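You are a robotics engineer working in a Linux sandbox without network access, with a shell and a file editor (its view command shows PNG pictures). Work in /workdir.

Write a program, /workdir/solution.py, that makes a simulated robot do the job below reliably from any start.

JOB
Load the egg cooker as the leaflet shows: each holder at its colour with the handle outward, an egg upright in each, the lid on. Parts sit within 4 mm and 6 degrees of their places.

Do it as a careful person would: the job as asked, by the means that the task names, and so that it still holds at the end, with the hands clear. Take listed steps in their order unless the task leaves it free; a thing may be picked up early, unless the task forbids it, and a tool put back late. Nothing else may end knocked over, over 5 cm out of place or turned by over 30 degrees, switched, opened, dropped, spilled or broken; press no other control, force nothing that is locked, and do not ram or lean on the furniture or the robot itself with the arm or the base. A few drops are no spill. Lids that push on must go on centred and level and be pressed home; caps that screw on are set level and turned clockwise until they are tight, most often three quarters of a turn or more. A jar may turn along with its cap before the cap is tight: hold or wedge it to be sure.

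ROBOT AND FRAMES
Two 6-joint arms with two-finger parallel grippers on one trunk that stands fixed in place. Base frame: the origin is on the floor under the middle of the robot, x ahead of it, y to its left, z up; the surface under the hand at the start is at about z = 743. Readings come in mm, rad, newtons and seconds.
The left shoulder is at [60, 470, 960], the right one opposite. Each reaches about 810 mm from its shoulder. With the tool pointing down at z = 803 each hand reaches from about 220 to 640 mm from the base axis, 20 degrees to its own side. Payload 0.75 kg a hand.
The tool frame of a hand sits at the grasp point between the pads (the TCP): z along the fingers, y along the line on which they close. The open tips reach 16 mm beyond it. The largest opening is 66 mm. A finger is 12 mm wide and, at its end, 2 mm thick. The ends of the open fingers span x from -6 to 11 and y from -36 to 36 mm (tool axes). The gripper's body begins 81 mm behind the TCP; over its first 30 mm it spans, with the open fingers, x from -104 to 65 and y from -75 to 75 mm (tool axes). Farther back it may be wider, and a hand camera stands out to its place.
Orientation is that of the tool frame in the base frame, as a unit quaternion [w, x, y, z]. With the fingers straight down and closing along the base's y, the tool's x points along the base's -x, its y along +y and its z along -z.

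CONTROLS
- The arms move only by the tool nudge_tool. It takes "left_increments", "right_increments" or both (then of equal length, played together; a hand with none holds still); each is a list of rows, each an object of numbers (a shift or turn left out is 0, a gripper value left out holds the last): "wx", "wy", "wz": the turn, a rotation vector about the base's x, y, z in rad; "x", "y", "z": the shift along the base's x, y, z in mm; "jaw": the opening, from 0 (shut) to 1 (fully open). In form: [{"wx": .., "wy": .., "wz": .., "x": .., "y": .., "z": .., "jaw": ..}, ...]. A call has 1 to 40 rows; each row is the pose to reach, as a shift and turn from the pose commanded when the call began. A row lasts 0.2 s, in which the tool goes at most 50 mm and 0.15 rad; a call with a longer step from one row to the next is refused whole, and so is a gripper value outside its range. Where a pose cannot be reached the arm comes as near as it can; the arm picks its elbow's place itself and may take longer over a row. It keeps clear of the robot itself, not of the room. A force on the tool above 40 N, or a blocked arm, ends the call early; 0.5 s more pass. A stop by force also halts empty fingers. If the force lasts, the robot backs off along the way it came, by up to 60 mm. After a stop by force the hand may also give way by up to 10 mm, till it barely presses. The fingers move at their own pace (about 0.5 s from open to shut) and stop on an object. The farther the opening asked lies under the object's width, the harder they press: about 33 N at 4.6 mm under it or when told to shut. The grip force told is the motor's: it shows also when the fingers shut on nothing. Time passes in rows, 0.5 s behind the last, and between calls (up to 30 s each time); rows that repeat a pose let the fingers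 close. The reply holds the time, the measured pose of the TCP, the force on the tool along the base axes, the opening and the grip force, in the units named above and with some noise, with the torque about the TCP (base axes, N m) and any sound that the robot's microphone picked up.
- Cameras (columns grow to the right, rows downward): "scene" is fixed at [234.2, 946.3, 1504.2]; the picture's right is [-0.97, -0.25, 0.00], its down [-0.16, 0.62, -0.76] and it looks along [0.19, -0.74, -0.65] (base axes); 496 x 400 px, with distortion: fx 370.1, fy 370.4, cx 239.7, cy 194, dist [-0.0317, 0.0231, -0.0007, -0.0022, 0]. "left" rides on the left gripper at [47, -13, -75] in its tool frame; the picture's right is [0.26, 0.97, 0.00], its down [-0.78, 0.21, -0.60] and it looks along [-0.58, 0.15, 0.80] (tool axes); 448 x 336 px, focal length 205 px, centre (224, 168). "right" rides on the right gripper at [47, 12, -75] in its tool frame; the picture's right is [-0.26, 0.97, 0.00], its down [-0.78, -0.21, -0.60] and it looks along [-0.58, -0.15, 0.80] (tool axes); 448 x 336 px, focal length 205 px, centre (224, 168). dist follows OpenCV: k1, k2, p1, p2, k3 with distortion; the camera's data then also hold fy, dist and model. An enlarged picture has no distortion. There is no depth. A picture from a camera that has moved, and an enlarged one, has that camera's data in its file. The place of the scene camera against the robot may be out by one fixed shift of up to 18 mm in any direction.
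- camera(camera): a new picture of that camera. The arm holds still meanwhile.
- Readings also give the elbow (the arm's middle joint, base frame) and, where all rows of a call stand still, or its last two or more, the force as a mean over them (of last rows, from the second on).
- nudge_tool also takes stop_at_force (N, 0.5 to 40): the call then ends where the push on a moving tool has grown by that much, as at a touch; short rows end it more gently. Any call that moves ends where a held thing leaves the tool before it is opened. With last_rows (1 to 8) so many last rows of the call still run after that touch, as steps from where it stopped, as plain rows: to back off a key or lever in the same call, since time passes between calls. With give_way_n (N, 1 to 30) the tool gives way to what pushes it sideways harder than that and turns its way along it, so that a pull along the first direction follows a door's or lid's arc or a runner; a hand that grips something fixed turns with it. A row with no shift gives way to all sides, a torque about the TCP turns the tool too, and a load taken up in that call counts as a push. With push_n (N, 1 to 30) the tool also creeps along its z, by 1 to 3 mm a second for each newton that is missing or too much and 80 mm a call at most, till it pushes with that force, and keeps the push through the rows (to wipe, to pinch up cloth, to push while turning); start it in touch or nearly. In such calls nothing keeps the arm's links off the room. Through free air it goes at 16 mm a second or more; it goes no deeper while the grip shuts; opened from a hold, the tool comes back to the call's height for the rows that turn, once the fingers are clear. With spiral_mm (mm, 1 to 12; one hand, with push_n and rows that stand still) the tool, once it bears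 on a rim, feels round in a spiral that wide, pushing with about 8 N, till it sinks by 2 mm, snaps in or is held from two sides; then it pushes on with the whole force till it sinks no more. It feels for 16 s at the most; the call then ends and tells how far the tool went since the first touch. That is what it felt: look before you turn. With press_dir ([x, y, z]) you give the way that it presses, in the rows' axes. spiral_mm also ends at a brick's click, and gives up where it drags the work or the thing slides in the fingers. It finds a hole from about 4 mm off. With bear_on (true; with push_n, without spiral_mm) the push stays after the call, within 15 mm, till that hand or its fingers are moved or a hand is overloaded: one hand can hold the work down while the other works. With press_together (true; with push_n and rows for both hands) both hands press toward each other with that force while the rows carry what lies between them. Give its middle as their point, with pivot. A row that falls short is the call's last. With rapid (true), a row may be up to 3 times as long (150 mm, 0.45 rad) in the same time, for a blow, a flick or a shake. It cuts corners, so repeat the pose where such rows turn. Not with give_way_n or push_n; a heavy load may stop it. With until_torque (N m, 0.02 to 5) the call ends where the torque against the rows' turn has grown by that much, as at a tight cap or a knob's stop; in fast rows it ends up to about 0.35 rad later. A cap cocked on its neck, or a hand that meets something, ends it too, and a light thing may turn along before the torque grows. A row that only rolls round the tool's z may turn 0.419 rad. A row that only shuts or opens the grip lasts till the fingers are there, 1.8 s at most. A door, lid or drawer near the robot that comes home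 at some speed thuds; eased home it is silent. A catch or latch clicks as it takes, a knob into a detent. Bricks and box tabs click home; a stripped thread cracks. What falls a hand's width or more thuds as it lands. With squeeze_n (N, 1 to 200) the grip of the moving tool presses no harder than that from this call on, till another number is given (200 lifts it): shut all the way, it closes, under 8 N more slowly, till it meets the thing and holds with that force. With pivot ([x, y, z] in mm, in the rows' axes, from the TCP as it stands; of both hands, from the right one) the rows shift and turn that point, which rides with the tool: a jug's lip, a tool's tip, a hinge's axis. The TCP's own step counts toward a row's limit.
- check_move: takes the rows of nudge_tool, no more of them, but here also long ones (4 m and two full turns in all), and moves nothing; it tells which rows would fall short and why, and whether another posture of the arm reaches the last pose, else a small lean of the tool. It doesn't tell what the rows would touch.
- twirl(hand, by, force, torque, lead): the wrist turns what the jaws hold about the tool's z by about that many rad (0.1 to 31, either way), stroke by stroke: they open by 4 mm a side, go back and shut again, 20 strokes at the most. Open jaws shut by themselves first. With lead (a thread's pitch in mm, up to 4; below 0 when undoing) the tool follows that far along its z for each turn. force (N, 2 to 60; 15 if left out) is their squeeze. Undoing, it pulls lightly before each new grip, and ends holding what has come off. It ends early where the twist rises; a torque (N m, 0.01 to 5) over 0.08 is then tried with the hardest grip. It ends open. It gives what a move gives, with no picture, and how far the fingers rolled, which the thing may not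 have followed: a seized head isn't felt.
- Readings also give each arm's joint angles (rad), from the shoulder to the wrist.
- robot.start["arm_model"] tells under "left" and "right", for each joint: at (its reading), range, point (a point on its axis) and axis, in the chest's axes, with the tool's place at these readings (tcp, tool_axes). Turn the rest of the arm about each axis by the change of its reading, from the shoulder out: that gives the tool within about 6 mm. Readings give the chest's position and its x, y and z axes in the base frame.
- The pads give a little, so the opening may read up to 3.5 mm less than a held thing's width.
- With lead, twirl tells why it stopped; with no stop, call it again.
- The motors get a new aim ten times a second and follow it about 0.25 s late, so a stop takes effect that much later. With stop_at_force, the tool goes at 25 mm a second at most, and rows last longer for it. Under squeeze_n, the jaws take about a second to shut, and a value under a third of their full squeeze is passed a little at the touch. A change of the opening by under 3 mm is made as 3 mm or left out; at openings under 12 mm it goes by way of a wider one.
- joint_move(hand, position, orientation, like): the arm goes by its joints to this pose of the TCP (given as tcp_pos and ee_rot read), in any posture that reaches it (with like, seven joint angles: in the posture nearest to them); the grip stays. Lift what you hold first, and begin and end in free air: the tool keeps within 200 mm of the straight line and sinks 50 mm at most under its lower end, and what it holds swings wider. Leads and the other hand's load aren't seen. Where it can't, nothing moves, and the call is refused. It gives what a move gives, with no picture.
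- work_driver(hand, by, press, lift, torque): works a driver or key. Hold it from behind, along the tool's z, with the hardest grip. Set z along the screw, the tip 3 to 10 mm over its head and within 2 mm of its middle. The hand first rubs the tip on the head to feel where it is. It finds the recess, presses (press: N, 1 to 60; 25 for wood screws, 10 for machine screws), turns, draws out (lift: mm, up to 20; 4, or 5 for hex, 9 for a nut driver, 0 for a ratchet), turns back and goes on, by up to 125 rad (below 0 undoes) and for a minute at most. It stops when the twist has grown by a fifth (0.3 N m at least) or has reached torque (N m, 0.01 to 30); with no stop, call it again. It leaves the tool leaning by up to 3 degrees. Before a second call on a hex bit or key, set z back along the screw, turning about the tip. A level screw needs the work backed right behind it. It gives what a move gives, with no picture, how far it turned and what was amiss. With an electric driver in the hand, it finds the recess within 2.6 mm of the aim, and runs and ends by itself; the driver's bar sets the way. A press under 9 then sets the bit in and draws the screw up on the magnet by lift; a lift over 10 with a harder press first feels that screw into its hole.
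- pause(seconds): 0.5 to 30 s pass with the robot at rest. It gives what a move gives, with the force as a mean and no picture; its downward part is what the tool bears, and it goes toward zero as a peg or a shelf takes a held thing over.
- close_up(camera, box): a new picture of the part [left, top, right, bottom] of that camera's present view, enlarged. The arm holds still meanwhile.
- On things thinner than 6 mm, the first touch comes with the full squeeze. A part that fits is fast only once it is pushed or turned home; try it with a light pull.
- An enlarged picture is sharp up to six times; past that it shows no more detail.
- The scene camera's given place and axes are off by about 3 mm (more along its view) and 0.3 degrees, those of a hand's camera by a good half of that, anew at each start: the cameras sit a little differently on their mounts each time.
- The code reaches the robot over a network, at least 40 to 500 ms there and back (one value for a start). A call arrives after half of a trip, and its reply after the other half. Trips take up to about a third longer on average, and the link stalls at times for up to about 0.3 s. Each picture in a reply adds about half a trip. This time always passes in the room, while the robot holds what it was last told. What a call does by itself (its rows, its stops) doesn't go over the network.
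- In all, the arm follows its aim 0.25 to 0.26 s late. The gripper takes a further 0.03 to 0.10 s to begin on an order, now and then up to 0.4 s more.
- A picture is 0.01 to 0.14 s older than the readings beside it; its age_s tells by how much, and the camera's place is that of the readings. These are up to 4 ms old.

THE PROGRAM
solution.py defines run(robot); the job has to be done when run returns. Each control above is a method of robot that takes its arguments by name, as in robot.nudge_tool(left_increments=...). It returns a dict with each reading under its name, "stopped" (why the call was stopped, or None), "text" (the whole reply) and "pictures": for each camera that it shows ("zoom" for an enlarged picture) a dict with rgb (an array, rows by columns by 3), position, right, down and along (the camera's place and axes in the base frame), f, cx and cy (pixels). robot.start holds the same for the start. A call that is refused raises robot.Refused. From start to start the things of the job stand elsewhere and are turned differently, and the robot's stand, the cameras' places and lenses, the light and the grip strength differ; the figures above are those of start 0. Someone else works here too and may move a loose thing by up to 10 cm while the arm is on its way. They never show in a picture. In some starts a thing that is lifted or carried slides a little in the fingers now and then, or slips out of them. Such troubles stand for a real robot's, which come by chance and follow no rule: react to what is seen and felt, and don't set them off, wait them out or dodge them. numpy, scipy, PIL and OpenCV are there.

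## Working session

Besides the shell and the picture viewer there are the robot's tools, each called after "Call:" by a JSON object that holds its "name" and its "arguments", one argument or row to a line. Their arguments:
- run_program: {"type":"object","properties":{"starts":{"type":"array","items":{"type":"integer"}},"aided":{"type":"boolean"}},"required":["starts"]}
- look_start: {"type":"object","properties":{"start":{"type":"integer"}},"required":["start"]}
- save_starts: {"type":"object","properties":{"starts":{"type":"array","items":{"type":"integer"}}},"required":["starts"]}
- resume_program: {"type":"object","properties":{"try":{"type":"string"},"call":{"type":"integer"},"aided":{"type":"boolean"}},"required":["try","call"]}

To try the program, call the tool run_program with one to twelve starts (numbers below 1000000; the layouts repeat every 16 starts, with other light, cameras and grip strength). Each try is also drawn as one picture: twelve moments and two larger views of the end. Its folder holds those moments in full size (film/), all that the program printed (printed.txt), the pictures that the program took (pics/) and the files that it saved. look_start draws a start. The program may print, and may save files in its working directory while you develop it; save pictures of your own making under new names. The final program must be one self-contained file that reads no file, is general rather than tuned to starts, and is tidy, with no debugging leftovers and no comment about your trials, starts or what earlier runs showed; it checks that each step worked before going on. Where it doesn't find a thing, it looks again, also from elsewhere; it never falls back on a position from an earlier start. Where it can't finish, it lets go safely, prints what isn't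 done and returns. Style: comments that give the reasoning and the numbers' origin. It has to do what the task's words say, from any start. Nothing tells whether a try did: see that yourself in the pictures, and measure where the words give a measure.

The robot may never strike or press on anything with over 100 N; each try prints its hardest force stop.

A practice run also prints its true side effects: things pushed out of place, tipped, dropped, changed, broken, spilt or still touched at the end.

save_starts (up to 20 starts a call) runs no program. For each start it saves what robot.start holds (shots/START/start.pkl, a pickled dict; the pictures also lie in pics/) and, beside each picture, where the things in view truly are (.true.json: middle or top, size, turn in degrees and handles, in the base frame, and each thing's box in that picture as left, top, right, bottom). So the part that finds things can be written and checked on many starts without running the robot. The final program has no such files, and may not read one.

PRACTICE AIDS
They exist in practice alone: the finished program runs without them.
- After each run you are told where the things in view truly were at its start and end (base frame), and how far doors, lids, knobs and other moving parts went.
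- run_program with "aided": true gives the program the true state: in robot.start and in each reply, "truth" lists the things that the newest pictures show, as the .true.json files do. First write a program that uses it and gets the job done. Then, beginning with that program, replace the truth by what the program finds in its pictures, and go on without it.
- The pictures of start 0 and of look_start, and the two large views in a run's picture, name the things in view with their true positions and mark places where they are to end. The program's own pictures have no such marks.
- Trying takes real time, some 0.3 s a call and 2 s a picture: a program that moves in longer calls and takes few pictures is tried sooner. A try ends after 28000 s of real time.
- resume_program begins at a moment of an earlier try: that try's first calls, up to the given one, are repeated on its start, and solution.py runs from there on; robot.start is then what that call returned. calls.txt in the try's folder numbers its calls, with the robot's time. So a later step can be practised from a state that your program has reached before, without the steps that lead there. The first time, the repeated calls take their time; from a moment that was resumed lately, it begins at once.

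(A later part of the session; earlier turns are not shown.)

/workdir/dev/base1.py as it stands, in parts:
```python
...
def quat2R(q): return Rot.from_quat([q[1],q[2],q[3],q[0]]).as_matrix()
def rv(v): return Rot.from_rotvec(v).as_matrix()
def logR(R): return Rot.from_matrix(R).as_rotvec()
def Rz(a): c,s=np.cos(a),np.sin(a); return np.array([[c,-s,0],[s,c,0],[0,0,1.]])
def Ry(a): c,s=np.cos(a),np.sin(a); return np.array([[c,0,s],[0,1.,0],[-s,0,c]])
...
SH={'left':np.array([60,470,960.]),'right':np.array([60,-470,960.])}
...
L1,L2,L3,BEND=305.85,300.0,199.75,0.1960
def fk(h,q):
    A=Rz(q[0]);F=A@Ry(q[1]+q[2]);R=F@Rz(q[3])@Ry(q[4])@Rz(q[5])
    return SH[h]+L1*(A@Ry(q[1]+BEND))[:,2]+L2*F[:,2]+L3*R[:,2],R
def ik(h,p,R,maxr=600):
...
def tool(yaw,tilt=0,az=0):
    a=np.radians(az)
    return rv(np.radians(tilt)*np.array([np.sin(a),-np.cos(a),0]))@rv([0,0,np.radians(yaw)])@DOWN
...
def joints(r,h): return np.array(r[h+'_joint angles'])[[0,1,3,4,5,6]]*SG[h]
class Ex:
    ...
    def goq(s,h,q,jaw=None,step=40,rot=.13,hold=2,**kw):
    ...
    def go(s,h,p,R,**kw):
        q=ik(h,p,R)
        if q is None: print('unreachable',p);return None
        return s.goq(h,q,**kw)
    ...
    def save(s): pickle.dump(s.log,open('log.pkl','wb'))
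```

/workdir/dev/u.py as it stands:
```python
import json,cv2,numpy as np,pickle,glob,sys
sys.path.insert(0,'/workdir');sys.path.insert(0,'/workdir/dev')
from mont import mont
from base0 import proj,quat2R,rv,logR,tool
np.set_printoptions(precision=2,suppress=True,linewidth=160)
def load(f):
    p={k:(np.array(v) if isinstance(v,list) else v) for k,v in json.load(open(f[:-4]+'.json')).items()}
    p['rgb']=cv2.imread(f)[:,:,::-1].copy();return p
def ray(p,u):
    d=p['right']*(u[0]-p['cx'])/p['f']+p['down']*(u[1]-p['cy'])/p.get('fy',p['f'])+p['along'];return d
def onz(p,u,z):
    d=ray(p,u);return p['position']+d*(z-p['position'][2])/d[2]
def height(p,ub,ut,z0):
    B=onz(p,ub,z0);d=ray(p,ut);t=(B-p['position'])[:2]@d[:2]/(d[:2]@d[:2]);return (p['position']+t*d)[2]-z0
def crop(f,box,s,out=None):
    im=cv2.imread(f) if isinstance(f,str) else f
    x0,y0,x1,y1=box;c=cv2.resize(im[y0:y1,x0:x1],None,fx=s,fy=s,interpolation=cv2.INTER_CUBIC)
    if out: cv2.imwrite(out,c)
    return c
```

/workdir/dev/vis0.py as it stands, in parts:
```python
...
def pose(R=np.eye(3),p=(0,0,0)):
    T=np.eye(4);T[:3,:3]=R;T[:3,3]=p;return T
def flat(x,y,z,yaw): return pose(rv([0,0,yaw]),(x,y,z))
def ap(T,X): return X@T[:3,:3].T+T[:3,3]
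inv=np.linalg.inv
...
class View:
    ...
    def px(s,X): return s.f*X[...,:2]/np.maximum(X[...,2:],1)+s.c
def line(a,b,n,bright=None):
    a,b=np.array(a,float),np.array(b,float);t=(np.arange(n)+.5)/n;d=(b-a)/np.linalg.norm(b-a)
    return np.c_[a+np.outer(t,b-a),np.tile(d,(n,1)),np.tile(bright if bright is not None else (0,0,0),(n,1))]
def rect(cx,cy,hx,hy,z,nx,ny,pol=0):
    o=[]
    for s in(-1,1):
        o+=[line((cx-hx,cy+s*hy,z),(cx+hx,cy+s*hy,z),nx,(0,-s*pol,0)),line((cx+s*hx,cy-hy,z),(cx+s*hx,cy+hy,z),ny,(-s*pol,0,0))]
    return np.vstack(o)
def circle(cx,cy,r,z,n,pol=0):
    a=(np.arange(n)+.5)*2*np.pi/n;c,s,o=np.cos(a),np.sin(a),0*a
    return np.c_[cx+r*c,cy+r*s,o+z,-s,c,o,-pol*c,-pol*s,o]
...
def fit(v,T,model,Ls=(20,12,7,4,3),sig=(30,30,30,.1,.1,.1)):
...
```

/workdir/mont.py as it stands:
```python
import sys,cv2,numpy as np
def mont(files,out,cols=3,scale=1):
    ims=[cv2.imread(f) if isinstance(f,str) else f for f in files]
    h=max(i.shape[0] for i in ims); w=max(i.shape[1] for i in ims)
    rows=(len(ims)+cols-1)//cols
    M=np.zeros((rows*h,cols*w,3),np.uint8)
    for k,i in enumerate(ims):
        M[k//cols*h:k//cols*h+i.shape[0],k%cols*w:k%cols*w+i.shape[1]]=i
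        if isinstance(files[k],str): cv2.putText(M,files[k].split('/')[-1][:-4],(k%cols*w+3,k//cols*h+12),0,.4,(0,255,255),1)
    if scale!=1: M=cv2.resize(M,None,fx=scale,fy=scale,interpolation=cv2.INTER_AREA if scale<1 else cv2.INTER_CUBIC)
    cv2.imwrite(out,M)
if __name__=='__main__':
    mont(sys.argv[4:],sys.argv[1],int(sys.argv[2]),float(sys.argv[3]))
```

View /workdir/v/a.png

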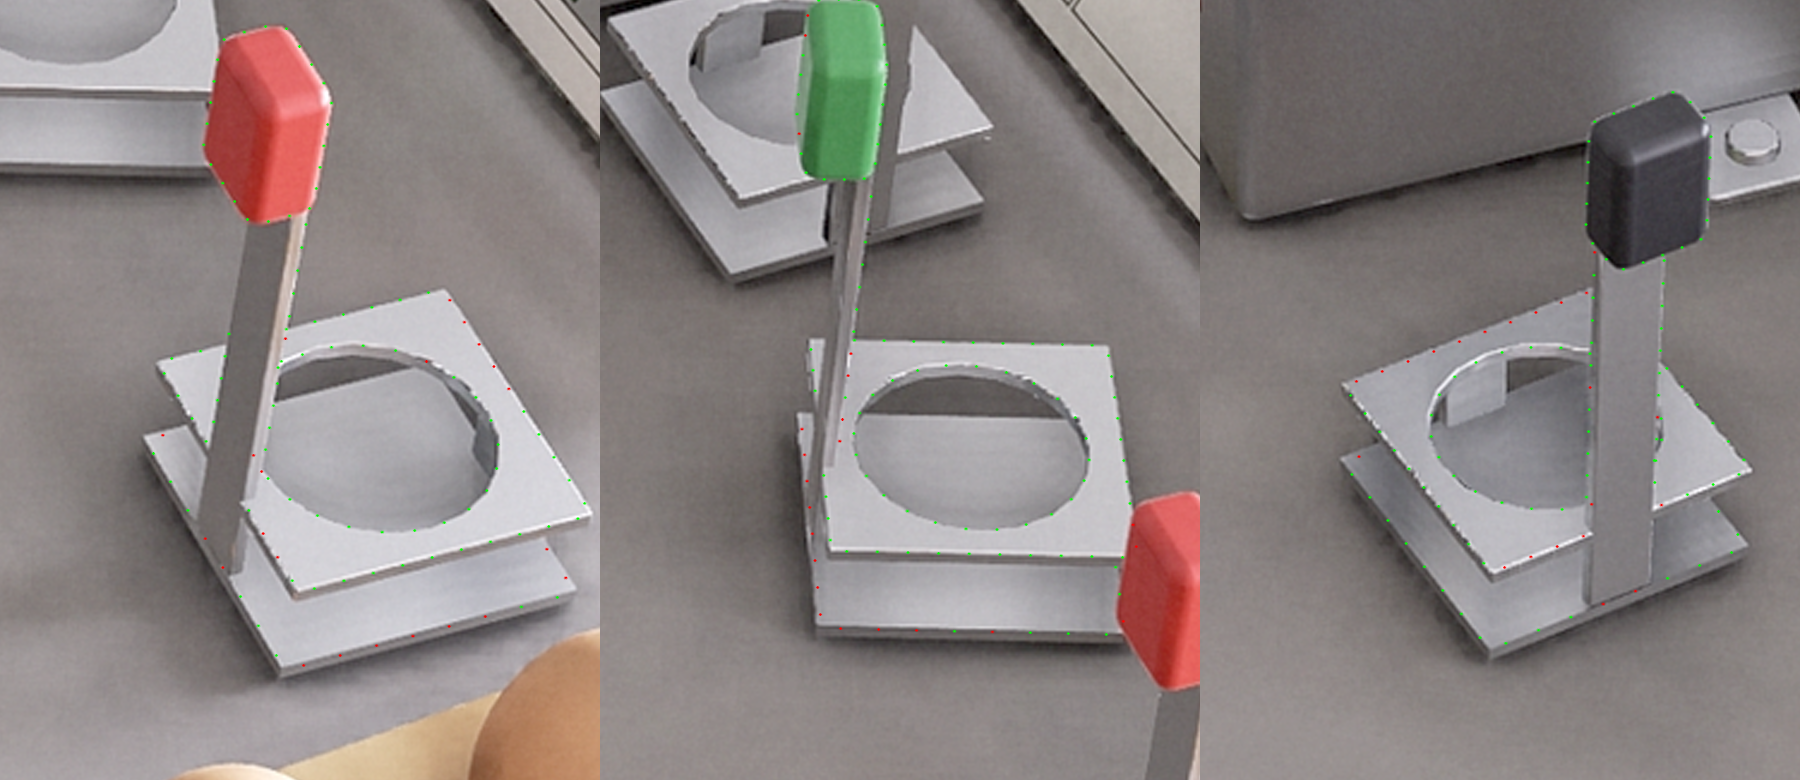

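```bash
cd /workdir; cat dev/base1.py > solution.py; cat >> solution.py <<'E'
def run(robot):
    e=Ex(robot);rng=np.random.default_rng(1)
    try:
        e.goq('right',[-1.3,-.6,1.9,0,1.5,0])
        for h,p,R in (('left',[540,100,910],tool(-40,25,-40)),('right',[480,-330,880],tool(20,10,20))):
            e.go(h,np.array(p)+[0,0,80],R);e.go(h,p,R);q0=e.q[h].copy();e.log.append(('mark',h))
            for k in list(range(0,10))+list(range(10,-10,-1))+list(range(-10,1)):
                e.goq(h,q0+k*np.array([.002,-.002,.003,.004,.004,.004]),hold=0)
            e.log.append(('mark',h))
            for k in range(50):
                e.goq(h,q0+rng.normal(0,1,6)*np.array([.012,.012,.02,.02,.02,.02]),hold=0)
                if k%5==0: e.goq(h,e.q[h],hold=3)
            e.go(h,np.array(p)+[-100,0,120],R)
    finally: e.save()
E
```

```text
(no output)
```

Call:
{"name": "run_program", "arguments": {
  "starts": [3,8]
}}

```text
start 3: the program ran to its end; ended at 257 s after 212 calls; force stops 0; side effects: none; picture: runs/008_start3/film.png
truly, at the start (base frame, mm): element guard middle [311.0, 236.0, 755.0], turned -110.0 degrees; holder grid middle [552.0, 350.0, 764.0], turned -111.0 degrees; red egg holder middle [637.0, -292.0, 795.0], turned 96.0 degrees; brown egg middle [582.0, -388.0, 773.0], turned -79.0 degrees; yellow egg holder middle [371.0, -92.0, 795.0], turned -179.0 degrees; brown egg middle [412.0, -437.0, 767.0], turned -95.0 degrees; green egg holder middle [621.0, -183.0, 795.0], turned 77.0 degrees; brown egg middle [647.0, -375.0, 773.0], turned -79.0 degrees; blue egg holder middle [352.0, -182.0, 795.0], turned 152.0 degrees; brown egg middle [660.0, -439.0, 773.0], turned -79.0 degrees; white egg holder middle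 [626.0, -94.0, 795.0], turned -170.0 degrees; brown egg middle [712.0, -362.0, 773.0], turned -79.0 degrees; black egg holder middle [479.0, -151.0, 795.0], turned -163.0 degrees; brown egg middle [725.0, -426.0, 773.0], turned -79.0 degrees; cooker lid middle [593.0, 563.0, 754.0], turned 13.0 degrees
truly, at the end (base frame, mm): element guard middle [311.0, 236.0, 755.0], turned -110.0 degrees; holder grid middle [552.0, 350.0, 764.0], turned -111.0 degrees; red egg holder middle [637.0, -292.0, 795.0], turned 96.0 degrees; brown egg middle [582.0, -388.0, 773.0], turned -79.0 degrees; yellow egg holder middle [371.0, -92.0, 795.0], turned -179.0 degrees; brown egg middle [412.0, -437.0, 767.0], turned -95.0 degrees; green egg holder middle [621.0, -183.0, 795.0], turned 77.0 degrees; brown egg middle [647.0, -375.0, 773.0], turned -79.0 degrees; blue egg holder middle [352.0, -182.0, 795.0], turned 152.0 degrees; brown egg middle [660.0, -439.0, 773.0], turned -79.0 degrees; white egg holder middle [626.0, -94.0, 795.0], turned -170.0 degrees; brown egg middle [712.0, -362.0, 773.0], turned -79.0 degrees; black egg holder middle [479.0, -151.0, 795.0], turned -163.0 degrees; brown egg middle [725.0, -426.0, 773.0], turned -79.0 degrees; cooker lid middle [593.0, 563.0, 754.0], turned 13.0 degrees; egg board middle [654.0, -407.0, 748.0], turned -79.0 degrees

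start 8: the program ran to its end; ended at 198 s after 213 calls; force stops 0; side effects: none; picture: runs/008_start8/film.png
truly, at the start (base frame, mm): element guard middle [408.0, 433.0, 754.0], turned 0.0 degrees; holder grid middle [718.0, 465.0, 763.0], turned -81.0 degrees; red egg holder middle [581.0, -133.0, 794.0], turned 87.0 degrees; brown egg middle [426.0, -305.0, 765.0], turned -30.0 degrees; yellow egg holder middle [365.0, 98.0, 794.0], turned -80.0 degrees; brown egg middle [515.0, -285.0, 771.0], turned -92.0 degrees; green egg holder middle [463.0, 5.0, 794.0], turned 61.0 degrees; brown egg middle [584.0, -222.0, 771.0], turned -92.0 degrees; blue egg holder middle [327.0, -136.0, 794.0], turned 71.0 degrees; brown egg middle [469.0, -403.0, 765.0], turned 1.0 degrees; white egg holder middle [571.0, 0.0, 794.0], turned -59.0 degrees; brown egg middle [649.0, -224.0, 771.0], turned -92.0 degrees; black egg holder middle [417.0, -100.0, 794.0], turned -96.0 degrees; brown egg middle [647.0, -290.0, 771.0], turned -92.0 degrees; cooker lid middle [517.0, 665.0, 753.0], turned -6.0 degrees; egg board middle [582.0, -255.0, 747.0], turned -92.0 degrees
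truly, at the end (base frame, mm): element guard middle [408.0, 433.0, 754.0], turned 0.0 degrees; holder grid middle [718.0, 465.0, 763.0], turned -81.0 degrees; red egg holder middle [581.0, -133.0, 794.0], turned 87.0 degrees; brown egg middle [426.0, -305.0, 765.0], turned -30.0 degrees; yellow egg holder middle [365.0, 98.0, 794.0], turned -80.0 degrees; brown egg middle [515.0, -285.0, 771.0], turned -92.0 degrees; green egg holder middle [463.0, 5.0, 794.0], turned 61.0 degrees; brown egg middle [584.0, -222.0, 771.0], turned -92.0 degrees; blue egg holder middle [327.0, -136.0, 794.0], turned 71.0 degrees; brown egg middle [469.0, -403.0, 765.0], turned 1.0 degrees; white egg holder middle [571.0, 0.0, 794.0], turned -59.0 degrees; brown egg middle [649.0, -224.0, 771.0], turned -92.0 degrees; black egg holder middle [417.0, -100.0, 794.0], turned -96.0 degrees; brown egg middle [647.0, -290.0, 771.0], turned -92.0 degrees; cooker lid middle [517.0, 665.0, 753.0], turned -6.0 degrees; egg board middle [582.0, -255.0, 747.0], turned -92.0 degrees
```

```bash
cd /workdir/dev; cat > f1.py <<'E'
from u import *
from base1 import *
from scipy.optimize import least_squares
def bestq(r,h):
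    q0=joints(r,h)
    def res(q):
        p,R=fk(h,q);e=SH[h]+L1*(Rz(q[0])@Ry(q[1]+BEND))[:,2]
        return np.r_[(q-q0)/.0004,(p-r[h+'_tcp_pos'])/.1,(e-r[h+'_elbow'])/.1,logR(R@quat2R(r[h+'_ee_rot']).T)/.0006]
    return least_squares(res,q0).x
if __name__=='__main__':
  M=np.full((4*250,6*310,3),255,np.uint8);row=0
  for st in(3,8):
    L=pickle.load(open(f'/workdir/runs/008_start{st}/log.pkl','rb'));idx=[i for i,(k,r) in enumerate(L) if k=='mark']
    for a,b in((idx[0],idx[1]),(idx[2],idx[3])):
        h=L[a][1];A=[r for k,r in L[a+1:b]];B=[r for k,r in L[b+1:b+61]]
        qc=np.array([r['q'] for r in A]);q=np.array([bestq(r,h) for r in A]);qc2=np.array([r['q'] for r in B]);q2=np.array([bestq(r,h) for r in B])
        still=np.abs(np.diff(qc2,axis=0)).sum(1)==0;print(st,h,'creep',1000*np.abs(np.diff(q2,axis=0)[still]).max(0))
        dq=np.diff(q2,axis=0);er=(qc2-q2)[1:]
        print(' d+',np.array([1000*np.mean(er[dq[:,j]>.001,j]) for j in range(6)]),'d-',np.array([1000*np.mean(er[dq[:,j]<-.001,j]) for j in range(6)]),'sd',np.array([1000*np.std(er[dq[:,j]>.001,j]) for j in range(6)]))
        for j in range(6):
            o=np.array([j*310+155,row*250+125]);cv2.line(M,o-[150,0],o+[150,0],(200,200,200));cv2.line(M,o-[0,120],o+[0,120],(200,200,200))
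            for g in(-10,10):cv2.line(M,o+[-150,g*7],o+[150,g*7],(230,230,230))
            P=(np.c_[(qc-qc[0])[:,j]*3000,-(qc-q)[:,j]*7000]+o).astype(int);cv2.polylines(M,[P],False,(255,0,0))
            for p in (np.c_[dq[:,j]*3000,-er[:,j]*7000]+o).astype(int): cv2.circle(M,p,2,(0,0,255),-1)
        row+=1
  cv2.imwrite('/workdir/v/a.png',M)
E
python3 f1.py
```

```text
3 left creep [1.19 0.25 3.58 2.43 3.31 2.13]
 d+ [  4.17 -12.45  -5.23   2.88  -1.66   3.15] d- [ -2.61 -35.95 -18.47  -3.37  -4.89  -3.57] sd [1.55 3.73 5.63 3.97 4.69 3.82]
3 right creep [0.61 0.51 1.86 3.59 1.32 1.87]
 d+ [ 5.03 -7.79 -1.04  1.32  0.15  4.74] d- [ -3.52 -24.6  -17.02  -3.23  -4.58  -2.3 ] sd [2.04 5.31 3.14 3.38 3.14 4.39]
8 left creep [1.85 0.69 4.87 5.09 6.52 2.78]
 d+ [  4.46 -13.68   1.33   1.1   -2.69   6.64] d- [ -3.07 -34.37 -14.78  -2.35  -5.96  -6.21] sd [2.13 4.64 7.91 3.42 4.72 4.15]
8 right creep [1.06 0.34 1.3  5.2  2.34 3.23]
 d+ [ 4.35 -8.22 -3.98  2.08  1.99  6.1 ] d- [ -3.96 -27.52 -17.11  -2.64  -2.68  -3.63] sd [2.42 5.67 3.93 3.11 3.11 4.55]
```

View /workdir/v/a.png

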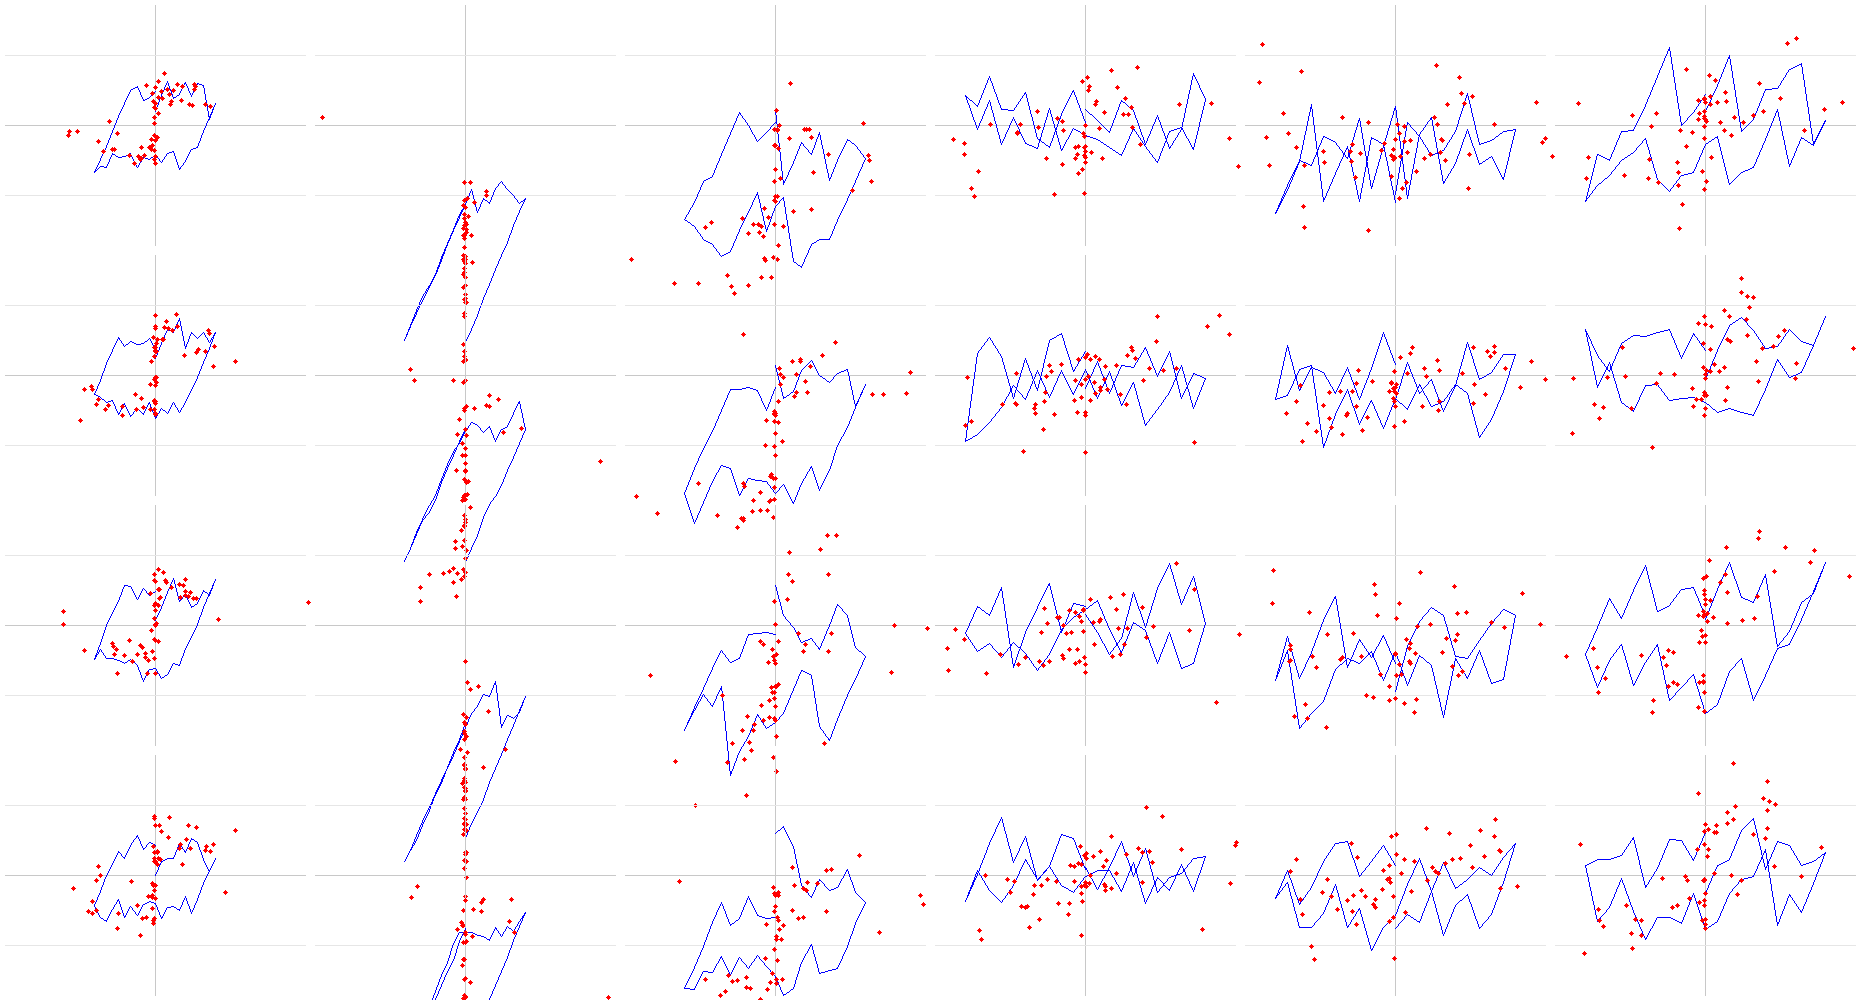

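```bash
cd /workdir/dev; export OMP_NUM_THREADS=1; cat > f2.py <<'E'
from f1 import *
def lev(q):
    u=L1*np.sin(q[1]+BEND);f=L2*np.sin(q[1]+q[2]);p,R=fk('left',q);t=L3*(R[:,2]@[np.cos(q[0]),np.sin(q[0]),0])
    return np.array([0,(2.06*u+1.2*f+.32*t),(1.2*f+.32*t),0,.32*t,0])*9.81e-3
for run in ('007_start3','007_start19'):
  L=pickle.load(open(f'/workdir/runs/{run}/log.pkl','rb'))
  for h in SH:
    G=[r for k,r in L if k=='go' and r['hand']==h];qc=np.array([r['q'] for r in G]);q=np.array([bestq(r,h) for r in G]);t=np.array([lev(x) for x in q])[1:]
    dq=np.diff(q,axis=0);e=1000*(qc-q)[1:];print(run,h,len(e),t[:,1].min().round(1),t[:,1].max().round(1),end=' ')
    for j in range(6):
        k=np.abs(dq[:,j])>.01;s=np.sign(dq[k,j]);A=np.c_[s*0+1,t[k,j],s,s*np.abs(t[k,j])];x=np.linalg.solve(A.T@A+.05*np.eye(4),A.T@e[k,j]);print(j+1,np.round(x if j in(1,2,4) else x[[0,2]],1),np.std(A@x-e[k,j]).round(1),end=' | ')
    print()
print(lev(ik('left',[540,100,910],tool(-40,25,-40))),lev(ik('right',[480,-330,880],tool(20,10,20))))
E
python3 f2.py
```

```text
007_start3 left 65 1.2 9.1 1 [0.5 3.9] 1.9 | 2 [-1.5 -2.6  1.8  1.7] 2.7 | 3 [ 1.6 -3.5  5.5  1. ] 5.4 | 4 [-0.5  3.5] 5.2 | 5 [-0.1 -4.3  1.9  4.8] 4.6 | 6 [0.4 7.1] 4.9 | 
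007_start3 right 73 1.2 9.1 1 [0.3 3.3] 2.1 | 2 [-0.9 -2.6  3.2  1.4] 2.9 | 3 [ 1.9 -3.8 12.6 -0.6] 5.6 | 4 [-0.2  4.1] 8.7 | 5 [-0.7 -2.5  3.4 -0.6] 4.7 | 6 [0.8 6. ] 6.9 | 
007_start19 left 48 1.2 9.1 1 [0.2 3.8] 1.8 | 2 [ 1.9 -3.2  4.   1.3] 2.3 | 3 [ 1.9 -3.1 -8.1  4.6] 4.8 | 4 [0.3 1.8] 5.4 | 5 [-1.1 -4.9  2.3 -1.2] 4.6 | 6 [0.1 4.8] 5.2 | 
007_start19 right 44 1.2 9.2 1 [0.1 2.9] 2.1 | 2 [ 1.7 -3.1  5.4  1.1] 2.0 | 3 [-13.2   0.7  12.9  -1.2] 4.2 | 4 [0.4 2.1] 7.6 | 5 [-3.3  2.2  2.2 -2. ] 3.7 | 6 [-0.3  3.5] 7.3 | 
[0.   8.35 3.7  0.   0.26 0.  ] [0.   6.17 3.16 0.   0.11 0.  ]
```

```bash
cd /workdir/dev; export OMP_NUM_THREADS=1; grep -ho '"name": "egg board"[^}]*' ../shots/*/pics/*.true.json | head -2; cat > m7.py <<'E'
from vis0 import *
v=View(load('/workdir/runs/003_start3/pics/001_zoom.png'));v.T[:3,3]-=[11,0,14]
W=flat(724-.19*210,-269+.98*210,738,np.radians(-79))@pose(rv([np.radians(60),0,0]))
m=lambda e:(rect(0,148.5,210,148.5,0,40,30),[])
T,q,H=fit(v,inv(v.T)@W,m,(10,6,3),(10,3,3,.03,.01,.01));print(q,v.T@T)
xx,yy=np.meshgrid(np.arange(-230,230,.5),np.arange(310,-10,-.5));im=cv2.remap(v.rgb[:,:,::-1].copy(),v.px(ap(T,np.dstack([xx,yy,0*xx]))).astype(np.float32),None,2)
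for g in range(-220,221,20): cv2.putText(im,str(g),((g+230)*2-10,10),0,.3,(0,0,255));im[::8,(g+230)*2]=(0,0,255)
for g in range(0,301,20): cv2.putText(im,str(g),(0,(310-g)*2),0,.3,(0,0,255));im[(310-g)*2,::8]=(0,0,255)
cv2.imwrite('/workdir/v/a.png',im)
E
python3 m7.py
```

```text
"name": "egg board", "centre": [583.0, -381.0, 746.0], "size": [132.0, 200.0, 20.0], "yaw": -102.0, "tilt": 0, "foot_top_z": [736.0, 756.0], "box": [0, 177, 9, 186]
"name": "egg board", "centre": [583.0, -381.0, 746.0], "size": [132.0, 200.0, 20.0], "yaw": -102.0, "tilt": 0, "foot_top_z": [736.0, 756.0], "box": [144, 133, 216, 205]
0.9 [[  0.2    0.49  -0.85 683.44]
 [ -0.98   0.09  -0.18 -65.54]
 [ -0.01   0.87   0.5  742.56]
 [  0.     0.     0.     1.  ]]
```

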